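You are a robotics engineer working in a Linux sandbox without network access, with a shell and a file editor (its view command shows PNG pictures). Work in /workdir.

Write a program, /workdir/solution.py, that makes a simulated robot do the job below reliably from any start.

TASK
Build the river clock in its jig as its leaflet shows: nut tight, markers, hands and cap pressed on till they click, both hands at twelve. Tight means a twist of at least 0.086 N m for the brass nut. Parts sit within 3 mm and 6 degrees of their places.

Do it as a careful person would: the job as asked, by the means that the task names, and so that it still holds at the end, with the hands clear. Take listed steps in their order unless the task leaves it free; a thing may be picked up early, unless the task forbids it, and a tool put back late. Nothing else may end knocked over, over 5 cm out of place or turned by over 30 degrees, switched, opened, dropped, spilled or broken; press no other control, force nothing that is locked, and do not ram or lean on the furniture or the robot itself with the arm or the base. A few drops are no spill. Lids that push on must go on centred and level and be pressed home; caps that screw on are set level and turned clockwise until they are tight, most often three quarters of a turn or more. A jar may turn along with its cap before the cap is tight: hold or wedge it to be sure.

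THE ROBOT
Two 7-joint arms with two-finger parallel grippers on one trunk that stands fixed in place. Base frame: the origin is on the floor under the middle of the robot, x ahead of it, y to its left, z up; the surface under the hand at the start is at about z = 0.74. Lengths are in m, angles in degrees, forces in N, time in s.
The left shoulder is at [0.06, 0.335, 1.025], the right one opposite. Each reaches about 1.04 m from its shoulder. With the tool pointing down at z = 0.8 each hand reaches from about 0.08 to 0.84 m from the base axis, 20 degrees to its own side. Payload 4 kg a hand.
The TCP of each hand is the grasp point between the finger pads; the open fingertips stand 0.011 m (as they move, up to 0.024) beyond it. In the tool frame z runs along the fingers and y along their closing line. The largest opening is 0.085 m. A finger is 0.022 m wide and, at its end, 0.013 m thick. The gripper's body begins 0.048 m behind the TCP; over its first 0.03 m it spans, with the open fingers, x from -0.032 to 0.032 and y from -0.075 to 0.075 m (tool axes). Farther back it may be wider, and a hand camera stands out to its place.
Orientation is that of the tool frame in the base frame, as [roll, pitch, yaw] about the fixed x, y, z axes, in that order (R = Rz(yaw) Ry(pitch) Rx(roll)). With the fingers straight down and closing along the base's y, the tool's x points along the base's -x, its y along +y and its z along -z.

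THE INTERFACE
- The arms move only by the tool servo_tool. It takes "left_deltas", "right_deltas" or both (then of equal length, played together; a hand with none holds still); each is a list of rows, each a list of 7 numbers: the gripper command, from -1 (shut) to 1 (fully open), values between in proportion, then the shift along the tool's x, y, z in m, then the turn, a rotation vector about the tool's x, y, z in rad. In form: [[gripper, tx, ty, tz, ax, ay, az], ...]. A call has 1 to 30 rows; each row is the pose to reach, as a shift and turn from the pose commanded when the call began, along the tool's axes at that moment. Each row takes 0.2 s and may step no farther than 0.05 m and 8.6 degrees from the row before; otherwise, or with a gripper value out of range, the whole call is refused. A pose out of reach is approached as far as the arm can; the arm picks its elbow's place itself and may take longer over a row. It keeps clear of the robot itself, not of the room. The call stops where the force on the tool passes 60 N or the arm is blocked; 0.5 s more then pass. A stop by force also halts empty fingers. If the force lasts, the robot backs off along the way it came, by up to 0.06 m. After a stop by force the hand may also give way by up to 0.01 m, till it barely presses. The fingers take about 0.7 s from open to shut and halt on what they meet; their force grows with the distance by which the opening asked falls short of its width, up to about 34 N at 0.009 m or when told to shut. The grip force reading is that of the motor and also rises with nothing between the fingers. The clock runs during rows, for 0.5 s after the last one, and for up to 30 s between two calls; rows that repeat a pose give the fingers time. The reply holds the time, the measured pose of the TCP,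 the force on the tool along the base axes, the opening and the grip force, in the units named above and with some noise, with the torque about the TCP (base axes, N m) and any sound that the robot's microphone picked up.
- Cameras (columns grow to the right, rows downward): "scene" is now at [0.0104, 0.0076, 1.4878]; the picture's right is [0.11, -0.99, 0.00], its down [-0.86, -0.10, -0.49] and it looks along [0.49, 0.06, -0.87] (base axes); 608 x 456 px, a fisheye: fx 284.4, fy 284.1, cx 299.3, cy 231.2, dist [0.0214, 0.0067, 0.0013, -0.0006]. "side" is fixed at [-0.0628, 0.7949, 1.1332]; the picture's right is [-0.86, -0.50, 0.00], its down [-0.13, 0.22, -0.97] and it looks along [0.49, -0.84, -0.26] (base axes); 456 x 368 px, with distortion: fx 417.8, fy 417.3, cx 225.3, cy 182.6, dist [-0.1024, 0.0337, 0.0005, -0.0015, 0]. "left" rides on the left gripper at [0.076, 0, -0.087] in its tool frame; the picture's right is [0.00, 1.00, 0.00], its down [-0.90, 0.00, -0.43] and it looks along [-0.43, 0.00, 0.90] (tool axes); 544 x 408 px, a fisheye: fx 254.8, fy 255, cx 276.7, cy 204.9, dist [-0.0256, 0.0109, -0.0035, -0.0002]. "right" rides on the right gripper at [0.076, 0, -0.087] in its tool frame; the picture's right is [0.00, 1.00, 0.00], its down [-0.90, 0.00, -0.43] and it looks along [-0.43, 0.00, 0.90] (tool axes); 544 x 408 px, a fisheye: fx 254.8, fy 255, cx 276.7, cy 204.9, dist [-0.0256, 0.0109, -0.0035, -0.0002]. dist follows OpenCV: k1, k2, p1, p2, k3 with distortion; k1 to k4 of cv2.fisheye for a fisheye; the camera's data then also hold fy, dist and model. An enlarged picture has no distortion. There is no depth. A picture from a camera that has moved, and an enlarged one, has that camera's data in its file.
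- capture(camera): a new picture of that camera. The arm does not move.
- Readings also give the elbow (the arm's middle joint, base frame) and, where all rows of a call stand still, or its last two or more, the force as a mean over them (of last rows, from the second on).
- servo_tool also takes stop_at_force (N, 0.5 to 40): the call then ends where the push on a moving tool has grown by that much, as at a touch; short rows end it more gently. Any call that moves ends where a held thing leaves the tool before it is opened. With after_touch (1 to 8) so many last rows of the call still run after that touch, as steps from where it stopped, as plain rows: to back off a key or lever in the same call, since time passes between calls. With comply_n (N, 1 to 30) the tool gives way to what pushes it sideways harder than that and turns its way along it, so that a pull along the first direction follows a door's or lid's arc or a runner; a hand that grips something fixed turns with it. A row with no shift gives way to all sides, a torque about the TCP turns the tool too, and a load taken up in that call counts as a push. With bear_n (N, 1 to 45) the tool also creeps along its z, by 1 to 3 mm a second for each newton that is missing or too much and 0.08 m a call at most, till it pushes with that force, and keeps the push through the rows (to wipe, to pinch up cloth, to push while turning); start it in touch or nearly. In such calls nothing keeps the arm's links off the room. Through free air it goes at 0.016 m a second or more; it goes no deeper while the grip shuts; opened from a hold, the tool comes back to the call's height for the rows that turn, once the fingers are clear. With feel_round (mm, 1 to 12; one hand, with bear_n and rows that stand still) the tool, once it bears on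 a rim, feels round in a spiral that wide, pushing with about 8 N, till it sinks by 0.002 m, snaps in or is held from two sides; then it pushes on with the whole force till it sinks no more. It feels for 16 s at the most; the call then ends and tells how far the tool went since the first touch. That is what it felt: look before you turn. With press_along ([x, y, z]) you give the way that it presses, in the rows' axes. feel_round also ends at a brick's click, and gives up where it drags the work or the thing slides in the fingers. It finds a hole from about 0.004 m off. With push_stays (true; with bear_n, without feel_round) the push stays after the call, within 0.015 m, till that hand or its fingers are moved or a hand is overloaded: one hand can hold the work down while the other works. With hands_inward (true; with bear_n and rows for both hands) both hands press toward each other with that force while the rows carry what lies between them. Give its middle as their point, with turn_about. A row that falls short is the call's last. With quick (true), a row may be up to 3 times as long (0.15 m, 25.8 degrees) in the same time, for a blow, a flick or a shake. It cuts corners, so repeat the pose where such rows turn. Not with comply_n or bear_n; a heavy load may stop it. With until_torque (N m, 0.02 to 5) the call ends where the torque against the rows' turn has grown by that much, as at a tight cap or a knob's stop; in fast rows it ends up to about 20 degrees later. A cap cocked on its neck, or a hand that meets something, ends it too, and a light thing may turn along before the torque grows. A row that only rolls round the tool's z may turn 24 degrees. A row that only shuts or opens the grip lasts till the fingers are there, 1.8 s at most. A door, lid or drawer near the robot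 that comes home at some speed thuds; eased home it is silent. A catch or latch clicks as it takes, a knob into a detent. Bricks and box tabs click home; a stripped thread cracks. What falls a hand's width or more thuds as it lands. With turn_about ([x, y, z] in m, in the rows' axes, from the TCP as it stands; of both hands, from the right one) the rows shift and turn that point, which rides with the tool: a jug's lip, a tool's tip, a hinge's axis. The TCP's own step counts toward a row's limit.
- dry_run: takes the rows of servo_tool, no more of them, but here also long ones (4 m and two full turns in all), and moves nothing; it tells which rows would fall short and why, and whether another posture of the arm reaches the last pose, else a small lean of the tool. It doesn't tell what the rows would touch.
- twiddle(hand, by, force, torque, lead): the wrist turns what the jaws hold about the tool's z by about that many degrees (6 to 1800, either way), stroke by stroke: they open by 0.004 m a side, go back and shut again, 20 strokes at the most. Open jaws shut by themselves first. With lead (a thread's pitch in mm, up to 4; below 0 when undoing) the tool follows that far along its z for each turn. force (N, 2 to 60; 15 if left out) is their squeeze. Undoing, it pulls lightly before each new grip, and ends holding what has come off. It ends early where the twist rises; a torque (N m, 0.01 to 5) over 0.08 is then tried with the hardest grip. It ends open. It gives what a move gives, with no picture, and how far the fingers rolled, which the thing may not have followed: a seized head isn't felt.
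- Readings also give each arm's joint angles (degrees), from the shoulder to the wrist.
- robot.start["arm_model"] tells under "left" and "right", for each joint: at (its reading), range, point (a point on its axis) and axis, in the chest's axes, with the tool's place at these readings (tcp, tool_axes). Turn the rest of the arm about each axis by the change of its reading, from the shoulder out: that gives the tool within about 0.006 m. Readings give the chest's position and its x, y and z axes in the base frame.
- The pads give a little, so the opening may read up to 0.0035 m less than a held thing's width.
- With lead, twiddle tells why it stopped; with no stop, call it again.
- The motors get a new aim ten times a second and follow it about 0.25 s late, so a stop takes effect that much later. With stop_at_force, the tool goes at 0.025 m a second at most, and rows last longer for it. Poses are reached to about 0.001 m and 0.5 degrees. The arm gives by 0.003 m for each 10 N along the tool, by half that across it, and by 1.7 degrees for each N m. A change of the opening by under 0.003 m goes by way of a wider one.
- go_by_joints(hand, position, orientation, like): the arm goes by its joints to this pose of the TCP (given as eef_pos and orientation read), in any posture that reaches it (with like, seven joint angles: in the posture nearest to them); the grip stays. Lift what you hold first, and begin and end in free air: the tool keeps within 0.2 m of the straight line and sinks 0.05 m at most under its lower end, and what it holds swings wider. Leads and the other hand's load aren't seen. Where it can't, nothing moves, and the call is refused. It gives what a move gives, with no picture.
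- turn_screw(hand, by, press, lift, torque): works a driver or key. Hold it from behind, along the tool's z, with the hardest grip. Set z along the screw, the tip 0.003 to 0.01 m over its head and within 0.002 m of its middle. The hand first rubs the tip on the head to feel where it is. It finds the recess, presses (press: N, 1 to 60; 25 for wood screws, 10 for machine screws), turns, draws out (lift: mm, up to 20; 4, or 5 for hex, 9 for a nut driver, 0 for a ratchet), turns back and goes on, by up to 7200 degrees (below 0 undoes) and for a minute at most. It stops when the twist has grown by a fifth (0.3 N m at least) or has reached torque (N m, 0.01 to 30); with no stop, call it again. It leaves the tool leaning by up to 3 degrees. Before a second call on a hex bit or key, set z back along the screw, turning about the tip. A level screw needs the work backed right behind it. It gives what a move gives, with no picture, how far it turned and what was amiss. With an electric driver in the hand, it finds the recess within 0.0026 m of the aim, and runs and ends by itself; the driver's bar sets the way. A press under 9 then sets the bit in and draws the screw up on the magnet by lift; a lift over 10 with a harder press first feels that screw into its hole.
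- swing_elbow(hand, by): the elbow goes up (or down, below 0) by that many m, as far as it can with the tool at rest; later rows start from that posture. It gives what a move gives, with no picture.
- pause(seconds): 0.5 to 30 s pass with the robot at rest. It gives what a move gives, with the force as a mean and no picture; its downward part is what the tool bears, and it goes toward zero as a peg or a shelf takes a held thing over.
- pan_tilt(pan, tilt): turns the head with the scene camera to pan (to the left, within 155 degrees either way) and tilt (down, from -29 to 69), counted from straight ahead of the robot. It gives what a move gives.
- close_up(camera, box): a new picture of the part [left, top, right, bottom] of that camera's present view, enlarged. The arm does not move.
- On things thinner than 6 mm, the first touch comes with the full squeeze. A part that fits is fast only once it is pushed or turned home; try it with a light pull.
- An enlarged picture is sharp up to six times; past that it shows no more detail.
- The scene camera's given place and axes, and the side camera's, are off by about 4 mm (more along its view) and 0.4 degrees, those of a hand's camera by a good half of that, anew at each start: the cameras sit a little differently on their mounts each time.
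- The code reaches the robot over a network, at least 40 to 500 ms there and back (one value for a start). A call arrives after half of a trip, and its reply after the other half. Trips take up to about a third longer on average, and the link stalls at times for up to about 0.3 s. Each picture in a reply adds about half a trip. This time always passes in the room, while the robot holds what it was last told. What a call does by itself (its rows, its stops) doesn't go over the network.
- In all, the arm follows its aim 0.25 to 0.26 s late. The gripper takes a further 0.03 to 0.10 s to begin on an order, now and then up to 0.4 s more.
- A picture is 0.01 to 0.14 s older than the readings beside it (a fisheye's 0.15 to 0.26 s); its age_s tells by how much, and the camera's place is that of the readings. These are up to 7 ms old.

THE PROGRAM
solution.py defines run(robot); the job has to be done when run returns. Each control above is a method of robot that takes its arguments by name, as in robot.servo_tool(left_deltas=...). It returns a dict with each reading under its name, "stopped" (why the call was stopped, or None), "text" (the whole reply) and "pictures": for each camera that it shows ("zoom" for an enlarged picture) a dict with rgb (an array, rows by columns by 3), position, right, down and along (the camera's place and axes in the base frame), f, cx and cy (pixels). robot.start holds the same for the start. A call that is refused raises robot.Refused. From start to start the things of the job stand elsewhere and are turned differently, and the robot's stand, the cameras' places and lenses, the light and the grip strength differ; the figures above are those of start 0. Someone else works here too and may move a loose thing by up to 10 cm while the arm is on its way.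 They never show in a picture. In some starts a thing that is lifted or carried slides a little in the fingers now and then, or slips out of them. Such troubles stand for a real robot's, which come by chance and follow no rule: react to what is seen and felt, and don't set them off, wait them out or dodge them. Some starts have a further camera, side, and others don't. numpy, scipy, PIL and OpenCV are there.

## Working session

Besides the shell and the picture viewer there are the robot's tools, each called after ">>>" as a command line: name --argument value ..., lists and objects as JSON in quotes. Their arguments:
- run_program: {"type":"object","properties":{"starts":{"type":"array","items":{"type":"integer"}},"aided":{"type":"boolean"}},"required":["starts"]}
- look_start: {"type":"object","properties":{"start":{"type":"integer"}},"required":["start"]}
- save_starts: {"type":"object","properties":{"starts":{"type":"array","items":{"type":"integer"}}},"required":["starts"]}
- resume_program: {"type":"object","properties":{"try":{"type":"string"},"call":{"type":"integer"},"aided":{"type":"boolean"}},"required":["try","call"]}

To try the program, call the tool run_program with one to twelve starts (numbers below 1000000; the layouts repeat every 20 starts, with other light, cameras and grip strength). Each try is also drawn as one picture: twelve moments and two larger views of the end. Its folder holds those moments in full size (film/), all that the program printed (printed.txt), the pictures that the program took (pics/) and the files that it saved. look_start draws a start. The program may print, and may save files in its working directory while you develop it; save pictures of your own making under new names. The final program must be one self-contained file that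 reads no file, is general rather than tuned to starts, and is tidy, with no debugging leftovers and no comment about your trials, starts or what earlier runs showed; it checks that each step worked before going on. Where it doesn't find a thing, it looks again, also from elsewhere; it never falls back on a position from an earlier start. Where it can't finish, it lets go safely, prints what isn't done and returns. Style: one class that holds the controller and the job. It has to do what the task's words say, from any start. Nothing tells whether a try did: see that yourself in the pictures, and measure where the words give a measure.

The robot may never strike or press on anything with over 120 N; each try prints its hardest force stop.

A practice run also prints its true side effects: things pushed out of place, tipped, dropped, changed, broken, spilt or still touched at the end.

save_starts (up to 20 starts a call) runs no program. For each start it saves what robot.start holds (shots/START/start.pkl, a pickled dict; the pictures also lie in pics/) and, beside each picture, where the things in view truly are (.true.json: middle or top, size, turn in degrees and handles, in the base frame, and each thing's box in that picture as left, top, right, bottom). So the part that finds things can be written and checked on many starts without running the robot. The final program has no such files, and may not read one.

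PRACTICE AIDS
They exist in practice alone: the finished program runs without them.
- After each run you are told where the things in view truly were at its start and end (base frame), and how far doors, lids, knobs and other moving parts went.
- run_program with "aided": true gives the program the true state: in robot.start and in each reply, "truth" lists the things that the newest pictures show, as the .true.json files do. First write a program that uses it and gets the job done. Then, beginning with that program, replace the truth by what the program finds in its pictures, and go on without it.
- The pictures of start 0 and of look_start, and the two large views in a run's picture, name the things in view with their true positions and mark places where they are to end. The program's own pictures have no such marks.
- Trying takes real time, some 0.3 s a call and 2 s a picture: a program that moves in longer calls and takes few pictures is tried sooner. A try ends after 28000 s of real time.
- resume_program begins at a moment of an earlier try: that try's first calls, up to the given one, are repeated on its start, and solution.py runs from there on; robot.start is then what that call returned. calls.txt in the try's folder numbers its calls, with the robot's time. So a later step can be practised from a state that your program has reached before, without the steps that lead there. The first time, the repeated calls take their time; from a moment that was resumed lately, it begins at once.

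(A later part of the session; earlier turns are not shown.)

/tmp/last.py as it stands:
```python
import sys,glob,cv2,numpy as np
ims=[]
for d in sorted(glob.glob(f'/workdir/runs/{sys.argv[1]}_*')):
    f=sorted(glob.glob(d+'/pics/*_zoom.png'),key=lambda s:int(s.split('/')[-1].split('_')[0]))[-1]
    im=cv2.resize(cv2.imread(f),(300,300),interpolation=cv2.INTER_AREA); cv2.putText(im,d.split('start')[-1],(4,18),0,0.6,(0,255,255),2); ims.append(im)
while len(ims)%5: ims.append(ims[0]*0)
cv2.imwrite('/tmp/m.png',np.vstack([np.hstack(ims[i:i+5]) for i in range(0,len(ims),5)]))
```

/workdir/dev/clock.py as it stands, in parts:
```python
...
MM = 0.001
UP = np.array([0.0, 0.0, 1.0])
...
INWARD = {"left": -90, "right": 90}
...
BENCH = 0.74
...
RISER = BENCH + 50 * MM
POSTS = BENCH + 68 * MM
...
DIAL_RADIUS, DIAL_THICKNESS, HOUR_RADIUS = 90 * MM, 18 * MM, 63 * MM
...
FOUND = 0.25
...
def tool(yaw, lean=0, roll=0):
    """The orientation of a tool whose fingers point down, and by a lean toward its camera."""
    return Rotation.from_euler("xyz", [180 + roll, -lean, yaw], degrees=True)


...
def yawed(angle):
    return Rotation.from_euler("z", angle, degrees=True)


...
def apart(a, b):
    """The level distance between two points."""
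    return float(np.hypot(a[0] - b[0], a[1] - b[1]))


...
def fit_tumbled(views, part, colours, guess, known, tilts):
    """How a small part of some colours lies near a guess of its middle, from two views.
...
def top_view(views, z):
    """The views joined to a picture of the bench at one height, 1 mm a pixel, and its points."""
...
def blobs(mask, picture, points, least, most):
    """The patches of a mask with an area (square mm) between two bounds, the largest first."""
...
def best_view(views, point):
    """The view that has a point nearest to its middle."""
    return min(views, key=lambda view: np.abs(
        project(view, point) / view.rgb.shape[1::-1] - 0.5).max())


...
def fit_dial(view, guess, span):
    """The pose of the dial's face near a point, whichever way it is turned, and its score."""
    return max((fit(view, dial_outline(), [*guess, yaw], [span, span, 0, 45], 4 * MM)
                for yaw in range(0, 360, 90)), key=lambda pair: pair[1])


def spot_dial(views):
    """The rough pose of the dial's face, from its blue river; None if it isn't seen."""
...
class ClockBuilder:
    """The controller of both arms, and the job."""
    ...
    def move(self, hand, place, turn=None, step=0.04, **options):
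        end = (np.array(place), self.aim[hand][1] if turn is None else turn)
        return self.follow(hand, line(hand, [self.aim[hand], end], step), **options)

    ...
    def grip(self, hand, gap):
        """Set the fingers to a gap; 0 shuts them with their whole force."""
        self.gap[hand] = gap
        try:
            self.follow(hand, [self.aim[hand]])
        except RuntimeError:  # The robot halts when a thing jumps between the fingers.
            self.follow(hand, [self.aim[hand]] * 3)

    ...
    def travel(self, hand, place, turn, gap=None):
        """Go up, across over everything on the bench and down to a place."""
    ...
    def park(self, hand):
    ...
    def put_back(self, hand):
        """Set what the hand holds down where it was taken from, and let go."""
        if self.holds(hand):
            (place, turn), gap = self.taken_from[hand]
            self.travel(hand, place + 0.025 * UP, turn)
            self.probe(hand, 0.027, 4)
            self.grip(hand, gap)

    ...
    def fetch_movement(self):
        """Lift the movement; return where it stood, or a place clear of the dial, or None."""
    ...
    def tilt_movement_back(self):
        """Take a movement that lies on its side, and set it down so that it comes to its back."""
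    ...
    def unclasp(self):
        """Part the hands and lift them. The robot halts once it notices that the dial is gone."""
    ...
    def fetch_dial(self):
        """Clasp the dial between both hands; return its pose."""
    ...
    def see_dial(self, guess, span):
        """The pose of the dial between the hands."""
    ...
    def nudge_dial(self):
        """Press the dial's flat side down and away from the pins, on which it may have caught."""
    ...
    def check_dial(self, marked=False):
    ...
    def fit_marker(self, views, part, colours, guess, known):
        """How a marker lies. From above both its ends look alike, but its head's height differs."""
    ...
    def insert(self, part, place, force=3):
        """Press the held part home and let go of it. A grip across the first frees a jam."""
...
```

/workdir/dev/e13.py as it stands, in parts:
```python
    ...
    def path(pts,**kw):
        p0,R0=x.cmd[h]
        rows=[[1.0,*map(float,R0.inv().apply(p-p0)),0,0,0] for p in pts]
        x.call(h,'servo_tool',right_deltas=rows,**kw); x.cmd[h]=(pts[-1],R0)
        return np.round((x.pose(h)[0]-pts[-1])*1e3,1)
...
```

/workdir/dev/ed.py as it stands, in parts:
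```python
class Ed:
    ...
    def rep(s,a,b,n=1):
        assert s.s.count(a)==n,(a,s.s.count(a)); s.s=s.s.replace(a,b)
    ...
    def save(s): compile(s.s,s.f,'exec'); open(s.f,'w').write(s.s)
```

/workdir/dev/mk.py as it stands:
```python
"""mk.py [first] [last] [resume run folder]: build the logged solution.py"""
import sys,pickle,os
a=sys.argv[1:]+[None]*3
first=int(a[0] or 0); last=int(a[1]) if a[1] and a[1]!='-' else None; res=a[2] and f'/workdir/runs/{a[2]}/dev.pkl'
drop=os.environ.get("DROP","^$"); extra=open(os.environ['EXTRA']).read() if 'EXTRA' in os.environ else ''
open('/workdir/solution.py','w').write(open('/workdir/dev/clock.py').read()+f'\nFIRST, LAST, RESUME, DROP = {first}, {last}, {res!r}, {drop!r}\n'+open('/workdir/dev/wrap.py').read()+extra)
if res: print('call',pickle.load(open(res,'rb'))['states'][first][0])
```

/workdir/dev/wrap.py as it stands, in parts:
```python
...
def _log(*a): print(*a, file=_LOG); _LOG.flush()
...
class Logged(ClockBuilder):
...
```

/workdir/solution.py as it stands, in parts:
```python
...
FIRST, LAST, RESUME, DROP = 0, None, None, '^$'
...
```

```bash
cd /workdir; cat dev/ed.py; cp dev/clock.py dev/clock_v8pre.py; cat > /tmp/e1.py <<'EOF'
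import sys; sys.path.insert(0,'/workdir/dev')
from ed import Ed
e=Ed()
e.rep('''def spot_dial(views):
    """The rough pose of the dial's face, from its blue river; None if it isn't seen."""
    for ground in (RISER, BENCH):
        picture, points = top_view(views, ground + DIAL_THICKNESS)
        river = picture[..., 2] > 1.25 * picture[..., 0] + 10
        for blob in blobs(river, picture, points, 1500, 15000):
            pose, score = fit_dial(best_view(views, blob.centre), blob.centre, 0.04)
            if score > 0.8 * FOUND:
                return pose
    return None
''','''def spot_dial(views, jig):
    """The rough pose of the dial's face, from its blue river; None if it isn't seen."""
    for ground in (RISER, BENCH, POSTS):
        picture, points = top_view(views, ground + DIAL_THICKNESS)
        river = picture[..., 2] > 1.25 * picture[..., 0] + 10
        for blob in blobs(river, picture, points, 1500, 15000):
            if (apart(blob.centre, jig) < 0.06) == (ground == POSTS):
                pose, score = fit_dial(best_view(views, blob.centre), blob.centre, 0.04)
                if score > 0.8 * FOUND:
                    return pose
    return None
''')
e.s=e.s.replace('spot_dial(views)\n','spot_dial(views, self.jig)\n')
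e.rep('''        self.grip("left", gap - 7 * MM)
        self.park("left")

    def check_movement(self):
''','''        self.grip("left", gap - 7 * MM)
        self.park("left")
        self.check_movement()

    def check_movement(self):
''')
e.rep('''            ("movement check", self.check_movement),
''','')
e.rep('''            ("dial", self.set_dial),
            ("dial check", self.check_dial),
''','''            ("dial", self.set_dial),
''')
e.rep('''                self.unclasp()
        self.park("left")

''','''                self.unclasp()
            self.views = []
        self.park("left")
        for _ in range(3):
            with suppress(RuntimeError):
                return self.check_dial()
            self.nudge_dial()
        return self.check_dial()

''')
e.rep('''        if self.failures and self.twelve is None:
            self.nudge_dial()
''','')
e.rep('''[6 * MM, 6 * MM, 4 * MM, 10], 2 * MM)
        if (score < FOUND or''','''[6 * MM, 6 * MM, 4 * MM, 40], 2 * MM)
        if (score < FOUND or''')
e.rep('''self.vacated + 0.07 * UP, tool(INWARD["left"], tilt - 55))''','''self.vacated + 0.07 * UP, tool(-78, tilt - 55))''')
e.rep('''            shape = fit_tumbled(views, part, 0 * colours, guess, known, part.tilts)
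            if abs(shape.up[2]) < 0.7 and shape.score > 2.25 * FOUND:
                return shape
''','''            shape = self.fit_marker(views, part, 0 * colours, guess, known)
            if shape.score > (2.25 if abs(shape.up[2]) < 0.7 else 2.6) * FOUND:
                return shape
''')
e.rep('''        """How and where a part lies."""
        seat, seen = target[:3] + yawed(target[3]).apply(part.middle), []
''','''        """How and where a part lies. Each search that was in vain makes the next less strict."""
        seat, seen = target[:3] + yawed(target[3]).apply(part.middle), []
        least = FOUND * max(2 - self.in_vain / 4, 1.5)
''')
e.rep('''                if found.score > 2 * FOUND and found.middle[2] > BENCH - 8 * MM and not below:
                    self.laid = found.middle
                    return found
        self.laid = None
''','''                if (found.score > (least if found.evidence > 20 else 2 * FOUND) and not below
                        and found.middle[2] > BENCH - 8 * MM):
                    self.laid, self.in_vain = found.middle, 0
                    return found
        self.laid, self.in_vain = None, self.in_vain + 1
''')
e.rep('self.clicks = self.failures = self.examined = 0','self.clicks = self.failures = self.examined = self.in_vain = 0')
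e.save()
EOF
python3 /tmp/e1.py; diff dev/clock_v8pre.py dev/clock.py | grep -c '^>'
```

```text
class Ed:
    def __init__(s,f='/workdir/dev/clock.py'): s.f=f; s.s=open(f).read()
    def rep(s,a,b,n=1):
        assert s.s.count(a)==n,(a,s.s.count(a)); s.s=s.s.replace(a,b)
    def span(s,a,b,new):
        i=s.s.index(a); j=s.s.index(b,i); s.s=s.s[:i]+new+s.s[j:]
    def save(s): compile(s.s,s.f,'exec'); open(s.f,'w').write(s.s)
26
```

```bash
cd /workdir; python3 - <<'EOF'
import sys; sys.path.insert(0,'/workdir/dev')
from ed import Ed
e=Ed(); e.rep('tool(-78, tilt - 55))','tool(INWARD["left"], tilt - 55))'); e.save()
EOF
cat > /tmp/t.py <<'EOF'
import os
_n = int(os.getcwd().split('start')[-1]) if 'start' in os.getcwd() else 0
_steps = Logged.steps
def _topple_test(self):
    for k in range(3):
        taken = self.fetch_movement(); self.vacated = taken[:3] if self.vacated is None else self.vacated
        if taken is None: return
        yaw = [-90, -82, -95][(k + _n) % 3]
        self.travel('left', self.vacated + (0.06 + 0.01 * k) * UP, tool(yaw, 60))
        self.move('left', self.aim['left'][0], tool(yaw, 84)); self.grip('left', 0.08); self.move('left', self.aim['left'][0] + 0.05 * UP, tool(yaw, 60))
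        _log('TOPPLED'); self.views = []
        for _ in range(4):
            taken = self.fetch_movement()
            if taken is not None: _log('UPRIGHT'); self.put_back('left'); break
            _log('TILT BACK', self.tilt_movement_back()); self.views = []
def _sel(self):
    s = _steps(self)
    if 80 <= _n < 100: return s[:1] + [('topple', partial(_topple_test, self))] + s[1:2]
    if 60 <= _n < 80: return s[:5]
    return s
Logged.steps = _sel
if 60 <= _n < 80:
    _once = set()
    def _cm(self):
        ClockBuilder.check_movement(self)
        if 'm' not in _once: _once.add('m'); raise RuntimeError('forced check failure')
    def _fd(self):
        dial = ClockBuilder.fetch_dial(self)
        if 'd' not in _once: _once.add('d'); dial[3] += [30, -30, 12][_n % 3]
        return dial
    def _sd(self, guess, span):
        if 'c' in _once: return ClockBuilder.see_dial(self, guess, span)
        off = np.array([0, 0, 0, [30, -30, 12][_n % 3]]) * ('d' in _once)
        return ClockBuilder.see_dial(self, guess - off, span) + off
    def _cd(self, marked=False):
        _once.add('c'); return ClockBuilder.check_dial(self, marked)
    Logged.check_movement, Logged.fetch_dial, Logged.see_dial, Logged.check_dial = _cm, _fd, _sd, _cd
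if 120 <= _n < 200:
    TRIES = 9; DROP = '^(marker 12|marker 9|marker 5|marker 1|hour hand|minute hand|cap)$'
elif _n < 100: TRIES = 4
_attempt = Logged.attempt
def _att(self, name, step):
    def timed():
        if self.state['t'] > 2700 and not name.startswith('clear'): raise RuntimeError('test time is over')
        step()
    return _attempt(self, name, timed)
Logged.attempt = _att
EOF
EXTRA=/tmp/t.py python3 dev/mk.py 0 -; python3 -c "import solution"
```

```text
(no output)
```

>>> run_program --starts '[107,63,65,67,82,201,203,204,206,208]'

```text
start 107: the program ran to its end; ended at 1191 s after 506 calls; force stops 0; side effects: none; picture: runs/054_start107/film.png
truly, at the start (base frame, m): clock movement middle [0.373, 0.248, 0.772], turned -78.0 degrees; river dial middle [0.552, 0.374, 0.799], turned -110.0 degrees; rubber washer middle [0.643, -0.115, 0.757], turned -101.0 degrees; steel washer middle [0.58, -0.103, 0.757], turned -101.0 degrees; brass hour marker middle [0.406, -0.086, 0.755], turned -99.0 degrees; maple hour marker middle [0.401, -0.124, 0.755], turned -99.0 degrees; maple hour marker middle [0.395, -0.161, 0.755], turned -99.0 degrees; brass hour marker middle [0.389, -0.199, 0.755], turned -99.0 degrees; maple hour marker middle [0.384, -0.236, 0.755], turned -99.0 degrees; maple hour marker middle [0.378, -0.274, 0.755], turned -99.0 degrees; brass hour marker middle [0.448, -0.092, 0.755], turned -99.0 degrees; maple hour marker middle [0.442, -0.13, 0.755], turned -99.0 degrees; maple hour marker middle [0.436, -0.168, 0.755], turned -99.0 degrees; brass hour marker middle [0.431, -0.205, 0.755], turned -99.0 degrees; maple hour marker middle [0.425, -0.243, 0.755], turned -99.0 degrees; maple hour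 marker middle [0.419, -0.28, 0.755], turned -99.0 degrees
truly, at the end (base frame, m): clock movement middle [0.465, 0.07, 0.821], turned -90.0 degrees; river dial middle [0.471, 0.07, 0.817], turned -88.0 degrees; rubber washer middle [0.465, 0.07, 0.806], turned -133.0 degrees; steel washer middle [0.465, 0.07, 0.827], turned -126.0 degrees; brass hour marker middle [0.403, 0.068, 0.824], turned -100.0 degrees; maple hour marker middle [0.519, 0.104, 0.824], turned -99.0 degrees; maple hour marker middle [0.499, 0.017, 0.824], turned -100.0 degrees; brass hour marker middle [0.528, 0.073, 0.824], turned -100.0 degrees; maple hour marker middle [0.41, 0.1, 0.824], turned -101.0 degrees; maple hour marker middle [0.521, 0.041, 0.824], turned -100.0 degrees; brass hour marker middle [0.468, 0.007, 0.824], turned -100.0 degrees; maple hour marker middle [0.432, 0.123, 0.824], turned -101.0 degrees; maple hour marker middle [0.436, 0.014, 0.824], turned -99.0 degrees; brass hour marker middle [0.463, 0.133, 0.824], turned -101.0 degrees; maple hour marker middle [0.495, 0.126, 0.824], turned -100.0 degrees; maple hour marker middle [0.412, 0.036, 0.824], turned -100.0 degrees
The clock is built.
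t 1191.2 calls 506

start 63: the program ran to its end; ended at 558 s after 244 calls; force stops 0; side effects: none; picture: runs/054_start63/film.png
truly, at the start (base frame, m): clock movement middle [0.432, 0.22, 0.772], turned -125.0 degrees; river dial middle [0.416, 0.421, 0.799], turned -124.0 degrees; rubber washer middle [0.609, -0.119, 0.757], turned -93.0 degrees; steel washer middle [0.545, -0.116, 0.757], turned -93.0 degrees; brass hour marker middle [0.351, -0.151, 0.755], turned -80.0 degrees; maple hour marker middle [0.358, -0.188, 0.755], turned -80.0 degrees; maple hour marker middle [0.364, -0.225, 0.755], turned -80.0 degrees; brass hour marker middle [0.371, -0.263, 0.755], turned -80.0 degrees; maple hour marker middle [0.377, -0.3, 0.755], turned -80.0 degrees; maple hour marker middle [0.384, -0.338, 0.755], turned -80.0 degrees; brass hour marker middle [0.392, -0.143, 0.755], turned -80.0 degrees; maple hour marker middle [0.399, -0.181, 0.755], turned -80.0 degrees; maple hour marker middle [0.405, -0.218, 0.755], turned -80.0 degrees; brass hour marker middle [0.412, -0.256, 0.755], turned -80.0 degrees; maple hour marker middle [0.418, -0.293, 0.755], turned -80.0 degrees; maple hour marker middle [0.425, -0.331, 0.755], turned -80.0 degrees
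truly, at the end (base frame, m): clock movement middle [0.465, 0.071, 0.821], turned -90.0 degrees; river dial middle [0.471, 0.071, 0.817], turned -91.0 degrees; rubber washer middle [0.465, 0.07, 0.806], turned -119.0 degrees; steel washer middle [0.466, 0.07, 0.827], turned -118.0 degrees; brass hour marker middle [0.351, -0.151, 0.755], turned -80.0 degrees; maple hour marker middle [0.358, -0.188, 0.755], turned -80.0 degrees; maple hour marker middle [0.364, -0.225, 0.755], turned -80.0 degrees; brass hour marker middle [0.371, -0.263, 0.755], turned -80.0 degrees; maple hour marker middle [0.377, -0.3, 0.755], turned -80.0 degrees; maple hour marker middle [0.384, -0.338, 0.755], turned -80.0 degrees; brass hour marker middle [0.392, -0.143, 0.755], turned -80.0 degrees; maple hour marker middle [0.399, -0.181, 0.755], turned -80.0 degrees; maple hour marker middle [0.405, -0.218, 0.755], turned -80.0 degrees; brass hour marker middle [0.412, -0.256, 0.755], turned -80.0 degrees; maple hour marker middle [0.418, -0.293, 0.755], turned -80.0 degrees; maple hour marker middle [0.425, -0.331, 0.755], turned -80.0 degrees
movement: forced check failure
movement: it has to be gripped anew on the bench
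dial: the dial doesn't sit right in the jig
The clock is built.
t 558.2 calls 244

start 65: the program ran to its end; ended at 593 s after 243 calls; force stops 0; side effects: none; picture: runs/054_start65/film.png
truly, at the start (base frame, m): clock movement middle [0.377, 0.261, 0.772], turned -109.0 degrees; river dial middle [0.549, 0.27, 0.799], turned -120.0 degrees; rubber washer middle [0.671, -0.151, 0.757], turned -113.0 degrees; steel washer middle [0.613, -0.126, 0.757], turned -113.0 degrees; brass hour marker middle [0.347, -0.093, 0.755], turned -77.0 degrees; maple hour marker middle [0.356, -0.13, 0.755], turned -77.0 degrees; maple hour marker middle [0.364, -0.167, 0.755], turned -77.0 degrees; brass hour marker middle [0.373, -0.204, 0.755], turned -77.0 degrees; maple hour marker middle [0.381, -0.241, 0.755], turned -77.0 degrees; maple hour marker middle [0.389, -0.278, 0.755], turned -77.0 degrees; brass hour marker middle [0.388, -0.083, 0.755], turned -77.0 degrees; maple hour marker middle [0.397, -0.12, 0.755], turned -77.0 degrees; maple hour marker middle [0.405, -0.157, 0.755], turned -77.0 degrees; brass hour marker middle [0.414, -0.194, 0.755], turned -77.0 degrees; maple hour marker middle [0.422, -0.232, 0.755], turned -77.0 degrees; maple hour marker middle [0.43, -0.269, 0.755], turned -77.0 degrees
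truly, at the end (base frame, m): clock movement middle [0.466, 0.069, 0.821], turned -90.0 degrees; river dial middle [0.472, 0.07, 0.817], turned -90.0 degrees; rubber washer middle [0.465, 0.07, 0.806], turned -147.0 degrees; steel washer middle [0.465, 0.069, 0.827], turned -146.0 degrees; brass hour marker middle [0.347, -0.093, 0.755], turned -77.0 degrees; maple hour marker middle [0.356, -0.13, 0.755], turned -77.0 degrees; maple hour marker middle [0.364, -0.167, 0.755], turned -77.0 degrees; brass hour marker middle [0.373, -0.204, 0.755], turned -77.0 degrees; maple hour marker middle [0.381, -0.241, 0.755], turned -77.0 degrees; maple hour marker middle [0.389, -0.278, 0.755], turned -77.0 degrees; brass hour marker middle [0.388, -0.083, 0.755], turned -77.0 degrees; maple hour marker middle [0.397, -0.12, 0.755], turned -77.0 degrees; maple hour marker middle [0.405, -0.157, 0.755], turned -77.0 degrees; brass hour marker middle [0.414, -0.194, 0.755], turned -77.0 degrees; maple hour marker middle [0.422, -0.232, 0.755], turned -77.0 degrees; maple hour marker middle [0.43, -0.269, 0.755], turned -77.0 degrees
movement: forced check failure
movement: it has to be gripped anew on the bench
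dial: the dial doesn't sit right in the jig
The clock is built.
t 592.8 calls 243

start 67: the program ran to its end; ended at 629 s after 243 calls; force stops 0; side effects: none; picture: runs/054_start67/film.png
truly, at the start (base frame, m): clock movement middle [0.373, 0.249, 0.772], turned -77.0 degrees; river dial middle [0.552, 0.375, 0.799], turned -110.0 degrees; rubber washer middle [0.643, -0.115, 0.757], turned -101.0 degrees; steel washer middle [0.58, -0.103, 0.757], turned -101.0 degrees; brass hour marker middle [0.406, -0.086, 0.755], turned -99.0 degrees; maple hour marker middle [0.401, -0.123, 0.755], turned -99.0 degrees; maple hour marker middle [0.395, -0.161, 0.755], turned -99.0 degrees; brass hour marker middle [0.389, -0.199, 0.755], turned -99.0 degrees; maple hour marker middle [0.384, -0.236, 0.755], turned -99.0 degrees; maple hour marker middle [0.378, -0.274, 0.755], turned -99.0 degrees; brass hour marker middle [0.448, -0.092, 0.755], turned -99.0 degrees; maple hour marker middle [0.442, -0.13, 0.755], turned -99.0 degrees; maple hour marker middle [0.437, -0.167, 0.755], turned -99.0 degrees; brass hour marker middle [0.431, -0.205, 0.755], turned -99.0 degrees; maple hour marker middle [0.425, -0.242, 0.755], turned -99.0 degrees; maple hour marker middle [0.419, -0.28, 0.755], turned -99.0 degrees
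truly, at the end (base frame, m): clock movement middle [0.464, 0.07, 0.821], turned -90.0 degrees; river dial middle [0.471, 0.069, 0.817], turned -88.0 degrees; rubber washer middle [0.464, 0.07, 0.806], turned -129.0 degrees; steel washer middle [0.464, 0.07, 0.827], turned -127.0 degrees; brass hour marker middle [0.406, -0.086, 0.755], turned -99.0 degrees; maple hour marker middle [0.401, -0.123, 0.755], turned -99.0 degrees; maple hour marker middle [0.395, -0.161, 0.755], turned -99.0 degrees; brass hour marker middle [0.389, -0.199, 0.755], turned -99.0 degrees; maple hour marker middle [0.384, -0.236, 0.755], turned -99.0 degrees; maple hour marker middle [0.378, -0.274, 0.755], turned -99.0 degrees; brass hour marker middle [0.448, -0.092, 0.755], turned -99.0 degrees; maple hour marker middle [0.442, -0.13, 0.755], turned -99.0 degrees; maple hour marker middle [0.437, -0.167, 0.755], turned -99.0 degrees; brass hour marker middle [0.431, -0.205, 0.755], turned -99.0 degrees; maple hour marker middle [0.425, -0.242, 0.755], turned -99.0 degrees; maple hour marker middle [0.419, -0.28, 0.755], turned -99.0 degrees
movement: forced check failure
movement: it has to be gripped anew on the bench
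dial: the dial doesn't sit right in the jig
The clock is built.
t 629.2 calls 243

start 82: the program ran to its end; ended at 729 s after 304 calls; force stops 0; side effects: none; picture: runs/054_start82/film.png
truly, at the start (base frame, m): clock movement middle [0.388, 0.263, 0.772], turned -76.0 degrees; river dial middle [0.599, 0.29, 0.799], turned -100.0 degrees; rubber washer middle [0.554, -0.144, 0.757], turned -60.0 degrees; steel washer middle [0.499, -0.176, 0.757], turned -60.0 degrees; brass hour marker middle [0.36, -0.106, 0.755], turned -85.0 degrees; maple hour marker middle [0.364, -0.143, 0.755], turned -85.0 degrees; maple hour marker middle [0.367, -0.181, 0.755], turned -85.0 degrees; brass hour marker middle [0.37, -0.219, 0.755], turned -85.0 degrees; maple hour marker middle [0.374, -0.257, 0.755], turned -85.0 degrees; maple hour marker middle [0.377, -0.295, 0.755], turned -85.0 degrees; brass hour marker middle [0.402, -0.102, 0.755], turned -85.0 degrees; maple hour marker middle [0.405, -0.14, 0.755], turned -85.0 degrees; maple hour marker middle [0.409, -0.177, 0.755], turned -85.0 degrees; brass hour marker middle [0.412, -0.215, 0.755], turned -85.0 degrees; maple hour marker middle [0.416, -0.253, 0.755], turned -85.0 degrees; maple hour marker middle [0.419, -0.291, 0.755], turned -85.0 degrees
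truly, at the end (base frame, m): clock movement middle [0.465, 0.071, 0.821], turned 90.0 degrees; river dial middle [0.599, 0.29, 0.799], turned -100.0 degrees; rubber washer middle [0.554, -0.144, 0.757], turned -60.0 degrees; steel washer middle [0.499, -0.176, 0.757], turned -60.0 degrees; brass hour marker middle [0.36, -0.106, 0.755], turned -85.0 degrees; maple hour marker middle [0.364, -0.143, 0.755], turned -85.0 degrees; maple hour marker middle [0.367, -0.181, 0.755], turned -85.0 degrees; brass hour marker middle [0.37, -0.219, 0.755], turned -85.0 degrees; maple hour marker middle [0.374, -0.257, 0.755], turned -85.0 degrees; maple hour marker middle [0.377, -0.295, 0.755], turned -85.0 degrees; brass hour marker middle [0.402, -0.102, 0.755], turned -85.0 degrees; maple hour marker middle [0.405, -0.14, 0.755], turned -85.0 degrees; maple hour marker middle [0.409, -0.177, 0.755], turned -85.0 degrees; brass hour marker middle [0.412, -0.215, 0.755], turned -85.0 degrees; maple hour marker middle [0.416, -0.253, 0.755], turned -85.0 degrees; maple hour marker middle [0.419, -0.291, 0.755], turned -85.0 degrees
The clock is built.
t 727.9 calls 304

start 201: the program ran to its end; ended at 1174 s after 498 calls; force stops 0; side effects: none; picture: runs/054_start201/film.png
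truly, at the start (base frame, m): clock movement middle [0.38, 0.268, 0.772], turned -82.0 degrees; river dial middle [0.549, 0.302, 0.799], turned -70.0 degrees; rubber washer middle [0.624, -0.129, 0.757], turned -92.0 degrees; steel washer middle [0.56, -0.127, 0.757], turned -92.0 degrees; brass hour marker middle [0.353, -0.059, 0.755], turned -86.0 degrees; maple hour marker middle [0.356, -0.097, 0.755], turned -86.0 degrees; maple hour marker middle [0.359, -0.135, 0.755], turned -86.0 degrees; brass hour marker middle [0.362, -0.173, 0.755], turned -86.0 degrees; maple hour marker middle [0.365, -0.211, 0.755], turned -86.0 degrees; maple hour marker middle [0.368, -0.248, 0.755], turned -86.0 degrees; brass hour marker middle [0.395, -0.056, 0.755], turned -86.0 degrees; maple hour marker middle [0.398, -0.094, 0.755], turned -86.0 degrees; maple hour marker middle [0.401, -0.132, 0.755], turned -86.0 degrees; brass hour marker middle [0.404, -0.169, 0.755], turned -86.0 degrees; maple hour marker middle [0.407, -0.207, 0.755], turned -86.0 degrees; maple hour marker middle [0.409, -0.245, 0.755], turned -86.0 degrees
truly, at the end (base frame, m): clock movement middle [0.465, 0.07, 0.821], turned -90.0 degrees; river dial middle [0.47, 0.07, 0.817], turned -90.0 degrees; rubber washer middle [0.465, 0.071, 0.806], turned -119.0 degrees; steel washer middle [0.465, 0.071, 0.827], turned -114.0 degrees; brass hour marker middle [0.402, 0.071, 0.824], turned -85.0 degrees; maple hour marker middle [0.434, 0.125, 0.824], turned -84.0 degrees; maple hour marker middle [0.496, 0.016, 0.824], turned -82.0 degrees; brass hour marker middle [0.465, 0.133, 0.824], turned -84.0 degrees; maple hour marker middle [0.519, 0.102, 0.824], turned -82.0 degrees; maple hour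 marker middle [0.497, 0.125, 0.824], turned -85.0 degrees; brass hour marker middle [0.528, 0.07, 0.824], turned -86.0 degrees; maple hour marker middle [0.41, 0.102, 0.824], turned -83.0 degrees; maple hour marker middle [0.519, 0.039, 0.825], turned -84.0 degrees; brass hour marker middle [0.465, 0.007, 0.824], turned -86.0 degrees; maple hour marker middle [0.433, 0.016, 0.824], turned -84.0 degrees; maple hour marker middle [0.41, 0.039, 0.824], turned -86.0 degrees
The clock is built.
t 1174.3 calls 498

start 203: the program ran to its end; ended at 1240 s after 523 calls; force stops 0; side effects: none; picture: runs/054_start203/film.png
truly, at the start (base frame, m): clock movement middle [0.432, 0.22, 0.772], turned -125.0 degrees; river dial middle [0.416, 0.421, 0.799], turned -124.0 degrees; rubber washer middle [0.609, -0.119, 0.757], turned -93.0 degrees; steel washer middle [0.545, -0.116, 0.757], turned -93.0 degrees; brass hour marker middle [0.351, -0.151, 0.755], turned -80.0 degrees; maple hour marker middle [0.358, -0.188, 0.755], turned -80.0 degrees; maple hour marker middle [0.364, -0.225, 0.755], turned -80.0 degrees; brass hour marker middle [0.371, -0.263, 0.755], turned -80.0 degrees; maple hour marker middle [0.377, -0.3, 0.755], turned -80.0 degrees; maple hour marker middle [0.384, -0.338, 0.755], turned -80.0 degrees; brass hour marker middle [0.392, -0.143, 0.755], turned -80.0 degrees; maple hour marker middle [0.399, -0.181, 0.755], turned -80.0 degrees; maple hour marker middle [0.405, -0.218, 0.755], turned -80.0 degrees; brass hour marker middle [0.412, -0.256, 0.755], turned -80.0 degrees; maple hour marker middle [0.418, -0.293, 0.755], turned -80.0 degrees; maple hour marker middle [0.425, -0.331, 0.755], turned -80.0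 degrees
truly, at the end (base frame, m): clock movement middle [0.465, 0.071, 0.821], turned -90.0 degrees; river dial middle [0.47, 0.071, 0.817], turned -89.0 degrees; rubber washer middle [0.465, 0.07, 0.806], turned -120.0 degrees; steel washer middle [0.465, 0.07, 0.827], turned -112.0 degrees; brass hour marker middle [0.463, 0.133, 0.824], turned -79.0 degrees; maple hour marker middle [0.519, 0.104, 0.825], turned -79.0 degrees; maple hour marker middle [0.411, 0.038, 0.824], turned -79.0 degrees; brass hour marker middle [0.528, 0.072, 0.824], turned -79.0 degrees; maple hour marker middle [0.409, 0.1, 0.825], turned -79.0 degrees; maple hour marker middle [0.498, 0.017, 0.825], turned -80.0 degrees; brass hour marker middle [0.467, 0.007, 0.824], turned -80.0 degrees; maple hour marker middle [0.432, 0.124, 0.824], turned -79.0 degrees; maple hour marker middle [0.435, 0.015, 0.825], turned -79.0 degrees; brass hour marker middle [0.402, 0.069, 0.824], turned -80.0 degrees; maple hour marker middle [0.52, 0.04, 0.824], turned -80.0 degrees; maple hour marker middle [0.495, 0.126, 0.824], turned -80.0 degrees
The clock is built.
t 1240.2 calls 523

start 204: the program ran to its end; ended at 1104 s after 496 calls; force stops 0; side effects: none; picture: runs/054_start204/film.png
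truly, at the start (base frame, m): clock movement middle [0.38, 0.289, 0.772], turned -98.0 degrees; river dial middle [0.546, 0.268, 0.799], turned -111.0 degrees; rubber washer middle [0.614, -0.104, 0.757], turned -90.0 degrees; steel washer middle [0.55, -0.105, 0.757], turned -90.0 degrees; brass hour marker middle [0.375, -0.071, 0.755], turned -98.0 degrees; maple hour marker middle [0.37, -0.108, 0.755], turned -98.0 degrees; maple hour marker middle [0.364, -0.146, 0.755], turned -98.0 degrees; brass hour marker middle [0.358, -0.183, 0.755], turned -98.0 degrees; maple hour marker middle [0.353, -0.221, 0.755], turned -98.0 degrees; maple hour marker middle [0.347, -0.259, 0.755], turned -98.0 degrees; brass hour marker middle [0.417, -0.077, 0.755], turned -98.0 degrees; maple hour marker middle [0.411, -0.114, 0.755], turned -98.0 degrees; maple hour marker middle [0.405, -0.152, 0.755], turned -98.0 degrees; brass hour marker middle [0.4, -0.19, 0.755], turned -98.0 degrees; maple hour marker middle [0.394, -0.227, 0.755], turned -98.0 degrees; maple hour marker middle [0.389, -0.265, 0.755], turned -98.0 degrees
truly, at the end (base frame, m): clock movement middle [0.465, 0.07, 0.821], turned -90.0 degrees; river dial middle [0.47, 0.069, 0.817], turned -90.0 degrees; rubber washer middle [0.465, 0.07, 0.806], turned -121.0 degrees; steel washer middle [0.465, 0.07, 0.827], turned -104.0 degrees; brass hour marker middle [0.401, 0.069, 0.824], turned -100.0 degrees; maple hour marker middle [0.433, 0.124, 0.824], turned -101.0 degrees; maple hour marker middle [0.496, 0.015, 0.825], turned -101.0 degrees; brass hour marker middle [0.527, 0.07, 0.824], turned -101.0 degrees; maple hour marker middle [0.496, 0.124, 0.824], turned -99.0 degrees; maple hour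 marker middle [0.41, 0.038, 0.824], turned -99.0 degrees; brass hour marker middle [0.465, 0.006, 0.824], turned -101.0 degrees; maple hour marker middle [0.433, 0.015, 0.825], turned -101.0 degrees; maple hour marker middle [0.519, 0.101, 0.824], turned -99.0 degrees; brass hour marker middle [0.464, 0.132, 0.824], turned -100.0 degrees; maple hour marker middle [0.519, 0.039, 0.825], turned -101.0 degrees; maple hour marker middle [0.41, 0.101, 0.825], turned -100.0 degrees
The clock is built.
t 1104.1 calls 496

start 206: the program ran to its end; ended at 1248 s after 505 calls; force stops 0; side effects: none; picture: runs/054_start206/film.png
truly, at the start (base frame, m): clock movement middle [0.392, 0.244, 0.772], turned -74.0 degrees; river dial middle [0.546, 0.356, 0.799], turned -98.0 degrees; rubber washer middle [0.59, -0.149, 0.757], turned -84.0 degrees; steel washer middle [0.527, -0.156, 0.757], turned -84.0 degrees; brass hour marker middle [0.344, -0.104, 0.755], turned -77.0 degrees; maple hour marker middle [0.353, -0.141, 0.755], turned -77.0 degrees; maple hour marker middle [0.361, -0.178, 0.755], turned -77.0 degrees; brass hour marker middle [0.37, -0.215, 0.755], turned -77.0 degrees; maple hour marker middle [0.379, -0.253, 0.755], turned -77.0 degrees; maple hour marker middle [0.387, -0.29, 0.755], turned -77.0 degrees; brass hour marker middle [0.385, -0.095, 0.755], turned -77.0 degrees; maple hour marker middle [0.394, -0.132, 0.755], turned -77.0 degrees; maple hour marker middle [0.402, -0.169, 0.755], turned -77.0 degrees; brass hour marker middle [0.411, -0.206, 0.755], turned -77.0 degrees; maple hour marker middle [0.419, -0.243, 0.755], turned -77.0 degrees; maple hour marker middle [0.428, -0.28, 0.755], turned -77.0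 degrees
truly, at the end (base frame, m): clock movement middle [0.466, 0.07, 0.821], turned -90.0 degrees; river dial middle [0.472, 0.07, 0.817], turned -91.0 degrees; rubber washer middle [0.466, 0.071, 0.806], turned -116.0 degrees; steel washer middle [0.466, 0.07, 0.827], turned -112.0 degrees; brass hour marker middle [0.529, 0.069, 0.824], turned -78.0 degrees; maple hour marker middle [0.521, 0.101, 0.824], turned -77.0 degrees; maple hour marker middle [0.497, 0.015, 0.824], turned -77.0 degrees; brass hour marker middle [0.403, 0.07, 0.824], turned -78.0 degrees; maple hour marker middle [0.412, 0.102, 0.824], turned -77.0 degrees; maple hour marker middle [0.434, 0.016, 0.824], turned -78.0 degrees; brass hour marker middle [0.466, 0.007, 0.824], turned -79.0 degrees; maple hour marker middle [0.435, 0.125, 0.824], turned -77.0 degrees; maple hour marker middle [0.521, 0.038, 0.824], turned -75.0 degrees; brass hour marker middle [0.467, 0.133, 0.825], turned -77.0 degrees; maple hour marker middle [0.498, 0.124, 0.824], turned -77.0 degrees; maple hour marker middle [0.411, 0.039, 0.825], turned -77.0 degrees
The clock is built.
t 1247.9 calls 505

start 208: the program ran to its end; ended at 1112 s after 477 calls; force stops 0; side effects: none; picture: runs/054_start208/film.png
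truly, at the start (base frame, m): clock movement middle [0.359, 0.274, 0.772], turned -77.0 degrees; river dial middle [0.534, 0.338, 0.799], turned -65.0 degrees; rubber washer middle [0.632, -0.119, 0.757], turned -93.0 degrees; steel washer middle [0.568, -0.115, 0.757], turned -93.0 degrees; brass hour marker middle [0.403, -0.109, 0.755], turned -99.0 degrees; maple hour marker middle [0.398, -0.147, 0.755], turned -99.0 degrees; maple hour marker middle [0.392, -0.184, 0.755], turned -99.0 degrees; brass hour marker middle [0.386, -0.222, 0.755], turned -99.0 degrees; maple hour marker middle [0.38, -0.259, 0.755], turned -99.0 degrees; maple hour marker middle [0.374, -0.297, 0.755], turned -99.0 degrees; brass hour marker middle [0.445, -0.116, 0.755], turned -99.0 degrees; maple hour marker middle [0.439, -0.153, 0.755], turned -99.0 degrees; maple hour marker middle [0.433, -0.191, 0.755], turned -99.0 degrees; brass hour marker middle [0.427, -0.228, 0.755], turned -99.0 degrees; maple hour marker middle [0.422, -0.266, 0.755], turned -99.0 degrees; maple hour marker middle [0.416, -0.303, 0.755], turned -99.0 degrees
truly, at the end (base frame, m): clock movement middle [0.465, 0.07, 0.821], turned -90.0 degrees; river dial middle [0.471, 0.07, 0.817], turned -88.0 degrees; rubber washer middle [0.465, 0.071, 0.806], turned -124.0 degrees; steel washer middle [0.465, 0.07, 0.827], turned -116.0 degrees; brass hour marker middle [0.528, 0.072, 0.824], turned -100.0 degrees; maple hour marker middle [0.435, 0.015, 0.824], turned -99.0 degrees; maple hour marker middle [0.521, 0.04, 0.824], turned -98.0 degrees; brass hour marker middle [0.402, 0.068, 0.824], turned -99.0 degrees; maple hour marker middle [0.432, 0.124, 0.824], turned -98.0 degrees; maple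 hour marker middle [0.41, 0.1, 0.824], turned -98.0 degrees; brass hour marker middle [0.467, 0.007, 0.824], turned -100.0 degrees; maple hour marker middle [0.411, 0.037, 0.824], turned -100.0 degrees; maple hour marker middle [0.495, 0.125, 0.824], turned -99.0 degrees; brass hour marker middle [0.463, 0.133, 0.824], turned -99.0 degrees; maple hour marker middle [0.498, 0.016, 0.824], turned -99.0 degrees; maple hour marker middle [0.519, 0.103, 0.824], turned -98.0 degrees
The clock is built.
t 1111.9 calls 477
```

```bash
cd /workdir; python3 /tmp/last.py 054; for d in runs/0[3-5]*; do if ! grep -q "forced" $d/printed.txt; then n=$(grep -v -E "^t [0-9]|clock is built" $d/printed.txt | cut -c1-70 | sort | uniq -c | sed 's/^ *//' | tr '\n' ';' | cut -c1-260); [ -n "$n" ] && echo "${d#runs/} $n"; fi; done | sed 's/the right arm: stopped in row//g; s/(right hand): the held thing left the.*/LEFT TOOL/'; grep -E "TOPPLED|UPRIGHT|TILT BACK" runs/054_start82/trace.txt | tr '\n' ' '
```

```text
030_start0 1 ;1 bear [-1.9 0.4 1.6] [0.9 1.2 -6.4] [-1.1, 0.7, 3.4] 1.7 ;1 bear [0.3 -0.6 -0.4] [0.5 -0.2 -6.1] [0.1, 0.1, 2.1] 1.6 ["right joint;1 bear [0.4 -0.2 -0.8] [0.7 0.6 -6.9] [0.7, 0.2, 1.7] 1.6 ;1 bear [0.4 -0.6 -0.3] [0.5 -0.3 -7.6] [-0.7, 0.3, 3.0] 1.6 ;1 bea
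031_start0 1 fix [-0.6 0.3 0.5] [-0.4 -1.0 -0.7] [0.4 0.8 -1.2] [-0.0 0.5 -4.3] [0.;1 fix [0.1 -0.6 -0.7] [-1.1 0.1 -0.1] [-0.9 1.3 -3.0] [0.6 -0.4 -3.0] [0;1 fix [0.3 0.2 -0.7] [-0.1 0.1 -1.1] [-0.6 -1.1 -2.8] [-1.1 0.5 -4.0] [1;1 fix [0.8 1.3 -0.5] [0.8 1.2 0.0] [-1.0 
032_start0 1 (-1, 0) bear [-0.6 -0.5 5.6] [1.1, -0.9, 2.4]  0.0119;1 (-2, -2) bear [-1.1 -2.1 11.7] [1.1, -1.5, 2.6]  | feel [-0.7 -0.1 5.8;1 (-2, 0) bear [-1.6 -0.6 9.9] [0.0, 0.1, 2.5]  | feel [-0.6 -3.4 4.5] 1;1 (0, -1) bear [-0.4 -1.6 7.9] [-0.4, 0.8, 2.4]  | feel [1
033_start1 1 SKIPPED marker 9;1 marker 6:  9 (right hand): the held thing;2 marker 9: it isn't to be seen;
033_start2 1 Not done: movement check, rubber washer, dial, dial check, steel washe;2 movement check: it isn't in the pocket;
033_start3 1 SKIPPED nut;1 nut: it doesn't come tight;1 nut: it isn't to be seen;
034_start4 1 BRASS dropped at [370.1 -112.3 780.0];1 BRASS dropped at [402.1 70.2 875.0];1 BRASS dropped at [417.4 -61.4 817.8];1 BRASS dropped at [440.2 -68.3 798.5];1 CAP dropped at [471.9 51.7 865.0];1 HOUR dropped at [487.0 -4.4 865.0];1 MAPLE dropped at [384.9 -151.
035_start4 1 chest axes: [[1.0, 0.0, -0.0001], [0.0, 1.0, 0.0], [0.0001, 0.0, 1.0]];1 chest position: [0.0004, 0.0001, 1.0252];1 head pan, tilt: [6.0, 57.9];1 lbow: [0.2762, -0.3023, 1.3855];1 left joints allow a turn about the tool's z of: [150.0, -320.0];1 right joints
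036_start4 1 0.50 times; it has an f, cx and cy of its own;1 {};
037_start4 1 {'t': 184.1, 'left_eef_pos': [0.4801, 0.1725, 0.93], 'left_ft_force': ;
038_start4 1 chest axes: [[1.0, 0.0, 0.0], [0.0, 1.0, 0.0], [0.0, 0.0, 1.0]];1 chest position: [0.0004, 0.0001, 1.0252];1 head pan, tilt: [6.0, 57.9];1 left joints allow a turn about the tool's z of: [140.0, -320.0];1 left_eef_pos: [0.4799, 0.1719, 0.8159];1 left_elbow: 
041_start4 1 close 0.016 None [497.3   5.9 851. ] [0.6, 0.5, 7.7] 14.5 0.3;1 close 0.018 None [494.7   9.8 850.5] [-1.9, 1.1, 6.5] 17.7 0.1;1 close 0.02 None [494.5   8.7 852. ] [-1.1, -0.3, 6.3] 19.9 0.0;1 full [495.4   7.5 862.4] [-0.1, 0.0, -0.4] 0.0 22.5;1 full [495.
042_start7 1 Not done: hour hand, minute hand, cap;8 hour hand: it doesn't point to twelve;1 marker 12: it didn't go down to its seat;1 marker 12: it slipped out of the fingers;1 marker 12:  10 (right hand): the held thi;
042_start8 1 Not done: dial, dial check, steel washer, nut, dial check, marker 12, ;1 dial: it isn't seen between the hands;7 dial: it isn't to be seen;
042_start9 1 Not done: marker 10, marker 11, marker 1, marker 2, dial check, hour h;1 marker 10: it didn't click;1 marker 10: the fingers met something on their way down;3 marker 10: the fingers missed it;1 marker 10:  1 (right hand): the hel
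044_start0 1 ;1            ~~~~~~~~~~~^^^^^^^^^^^^^^^^^^^^^^^^^^^^^^^^^^^^^^^^^^^^^^^^;1            ~~~~~~~~~~~~~~^^^^^^^^^^^^^^^^^^^^^^^^;1     raise RuntimeError(f"the {hand} arm: {reply['stopped'] or 'out of ;1     return super().follow(hand, poses, **options);1   Fil
044_start12 1 ;1            ~~~~~~~~~~~^^^^^^^^^^^^^^^^^^^^^^^^^^^^^^^^^^^^^^^^^^^^^^^^;1            ~~~~~~~~~~~~~~^^^^^^^^^^^^^^^^^^^^^^^^;1     raise RuntimeError(f"the {hand} arm: {reply['stopped'] or 'out of ;1     return super().follow(hand, poses, **options);1   Fil
044_start4 1 ;1            ~~~~~~~~~~~^^^^^^^^^^^^^^^^^^^^^^^^^^^^^^^^^^^^^^^^^^^^^^^^;1            ~~~~~~~~~~~~~~^^^^^^^^^^^^^^^^^^^^^^^^;1     raise RuntimeError(f"the {hand} arm: {reply['stopped'] or 'out of ;1     return super().follow(hand, poses, **options);1   Fil
044_start5 1 ;1            ~~~~~~~~~~~~~~^^^^^^^^^^^^^^^^^^^^^^^^;1     raise RuntimeError(f"the {hand} arm: {reply['stopped'] or 'out of ;1     return super().follow(hand, poses, **options);1   File "solution.py", line 1710, in follow;1   File "solution.py", line 726, i
044_start6 1 ;1            ~~~~~~~~~~~^^^^^^^^^^^^^^^^^^^^^^^^^^^^^^^^^^^^^^^^^^^^^^^^;1            ~~~~~~~~~~~~~~^^^^^^^^^^^^^^^^^^^^^^^^;1     raise RuntimeError(f"the {hand} arm: {reply['stopped'] or 'out of ;1     return super().follow(hand, poses, **options);1   Fil
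045_start0 1 l0 p-0.5 e22.2 s1: z 23.3 F 1>2 dz 1.3 op 21.8 g 0.1 | op 21.8  0;1 l0 p-0.5 e22.2 s1: z 24.2 F 1>6 dz 1.3 op 21.8 g 0.0 | op 21.8  0;1 l0 p15.0 e19.0 s1: z 23.2 F 13>17 dz 2.4 op 19.3 g 2.8 lost | op 18.0 ;1 l0 p15.0 e19.0 s8: z 24.0 F 10>14 dz 1.4 op 21.1 
045_start1 1 ;1                                  ~~~~~~~~~^^^;1     STATES[self.count] = (_N[0], _pk.dumps(d));1     b.attempt('dial', b.set_dial); b.attempt('dial check', b.check_dia;1     ~~~~~~~~~^^^^^^^^^^^^^^^^^^^^;1   File "solution.py", line 1806, in attempt;1   F
045_start2 1 ;1                                  ~~~~~~~~~^^^;1     STATES[self.count] = (_N[0], _pk.dumps(d));1     b.attempt('dial', b.set_dial); b.attempt('dial check', b.check_dia;1     ~~~~~~~~~^^^^^^^^^^^^^^^^^^^^;1   File "solution.py", line 1806, in attempt;1   F
045_start3 1  turned -12 None [-0.04, -0.01, 0.02] [180.0, 0.1, -11.7];1  turned -12 None [0.0, 0.01, 0.0] [-180.0, 0.0, -11.4];1  turned 12 stopped in row 3 (right hand): the torque grew by the amoun;1  turned 12 stopped in row 4 (right hand): the torque grew by the amo
045_start4 1 l0 p-0.5 e20.5 s8: z 23.1 F 0>4 dz 1.4 op 18.7 g 0.1 | op 20.6  0;1 l0 p15.0 e16.0 s8: z 23.7 F 7>16 dz 1.1 op 15.8 g 2.3 lost | op 15.5  ;1 l0 p15.0 e20.5 s1: z 23.0 F 12>4 dz 2.4 op 19.3 g 0.1 | op 20.8  0;1 l0 p15.0 e20.5 s8: z 22.9 F 12>14 dz 1.1 op 17.7
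045_start5 1 l0 p-0.5 e22.2 s8: z 23.9 F 1>-0 dz 0.0 op 22.8 g 0.1 | op 22.8  0;1 l0 p15.0 e19.0 s8: z 22.9 F 11>12 dz 1.3 op 20.4 g 3.3 lost | op 18.7 ;1 l0 p15.0 e22.2 s1: z 23.3 F 11>11 dz -0.5 op 22.6 g 1.3 | op 22.5  0;1 l0 p15.0 e22.2 s8: z 23.9 F 10>11 dz -0.4 op 
045_start7 1  turned -12 None [-0.01, 0.01, 0.05] [179.7, -0.1, -9.4];1  turned -12 None [0.02, -0.02, -0.01] [180.0, -0.1, -2.1];1  turned 12 None [0.0, 0.04, 0.01] [179.9, -0.1, 11.7];1  turned 12 stopped in row 3 (right hand): the torque grew by the amoun;1 yaw -0.2;1
045_start8 1 dial check: the dial doesn't sit right in the jig;
045_start9 1 dial check: the dial doesn't sit right in the jig;
047_start1000 1 Not done: marker 9, marker 4, marker 5, marker 7, marker 8, marker 10,;12 marker 9: it isn't to be seen;
047_start1001 1 marker 12: the fingers missed it;1 marker 12:  12 (right hand): the held thi;1 marker 5: it didn't click;
047_start1004 1 marker 11:  12 (right hand): the held thi;
047_start1005 1 Not done: movement, movement check, rubber washer, dial, dial check, s;1 movement: it didn't go down to its seat;11 movement: it isn't to be seen;
047_start1006 1 cap:  8 (right hand): the held thing left;1 nut: it slipped out of the fingers;
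047_start1007 1 Not done: rubber washer, dial, dial check, steel washer, nut, dial che;1 rubber washer: it didn't go down to its seat;11 rubber washer: it isn't to be seen;
047_start1008 1 marker 12: the fingers missed it;
047_start1009 1 Not done: marker 8, marker 10, marker 11, marker 1, marker 2, dial che;5 marker 8: it isn't to be seen;2 marker 8: the fingers met something on their way down;3 marker 8: the fingers missed it;1 marker 8:  2 (right hand): the arm
049_start1000 1 marker 9:  8 (right hand): the held thing;
049_start1005 1 marker 8:  9 (right hand): the held thing;1 movement: the left arm: stopped in row 10 (left hand): the held thing ;1 movement: the left arm: stopped in row 6 (left hand): the held thing l;
049_start1007 1 marker 3:  16 (right hand): the held thin;
049_start1009 1 marker 8: it slipped out of the fingers;
050_start52 1 Not done: dial check, hour hand, minute hand, cap, hand check;9 dial check: the dial doesn't sit right in the jig;1 nut: it doesn't sit on the shaft;1 nut: it slipped out of the fingers;2 nut: the fingers lost it;3 nut: the fingers met something on their way
051_start2013 1 movement: it slipped out of the fingers;
051_start2017 2 cap: the fingers missed it;
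051_start2018 2 rubber washer: the fingers missed it;
052_start53 1 Not done: marker 6, marker 9, marker 4, marker 5, marker 7, marker 8, ;1 marker 6: it isn't to be seen;3 marker 6: it won't stand up;1 marker 6: test time is over;1 marker 6:  1 (right hand): the held thing;1 marker 6: the right 
052_start56 1 Not done: marker 12, marker 3, marker 6, marker 9, marker 4, marker 5,;1 marker 12: it isn't to be seen;5 marker 12: it won't stand up;2 marker 12: test time is over;1 marker 12:  15 (right hand): the held thi;1 movement: it has 
052_start80 1 Not done: movement, movement check;2 movement: it isn't to be seen;
052_start87 1 Not done: movement, movement check;2 movement: it isn't to be seen;
053_start107 1 Not done: dial check, steel washer, nut, dial check, marker 12, marker;9 dial check: the dial doesn't sit right in the jig;4 dial: row 1 steps farther than a row can; nothing moved;
053_start81 1 topple: the left arm: out of reach;
053_start88 1 Not done: movement, movement check;2 movement: it isn't to be seen;
TOPPLED TILT BACK True UPRIGHT TOPPLED TILT BACK True UPRIGHT TOPPLED TILT BACK True UPRIGHT 
```

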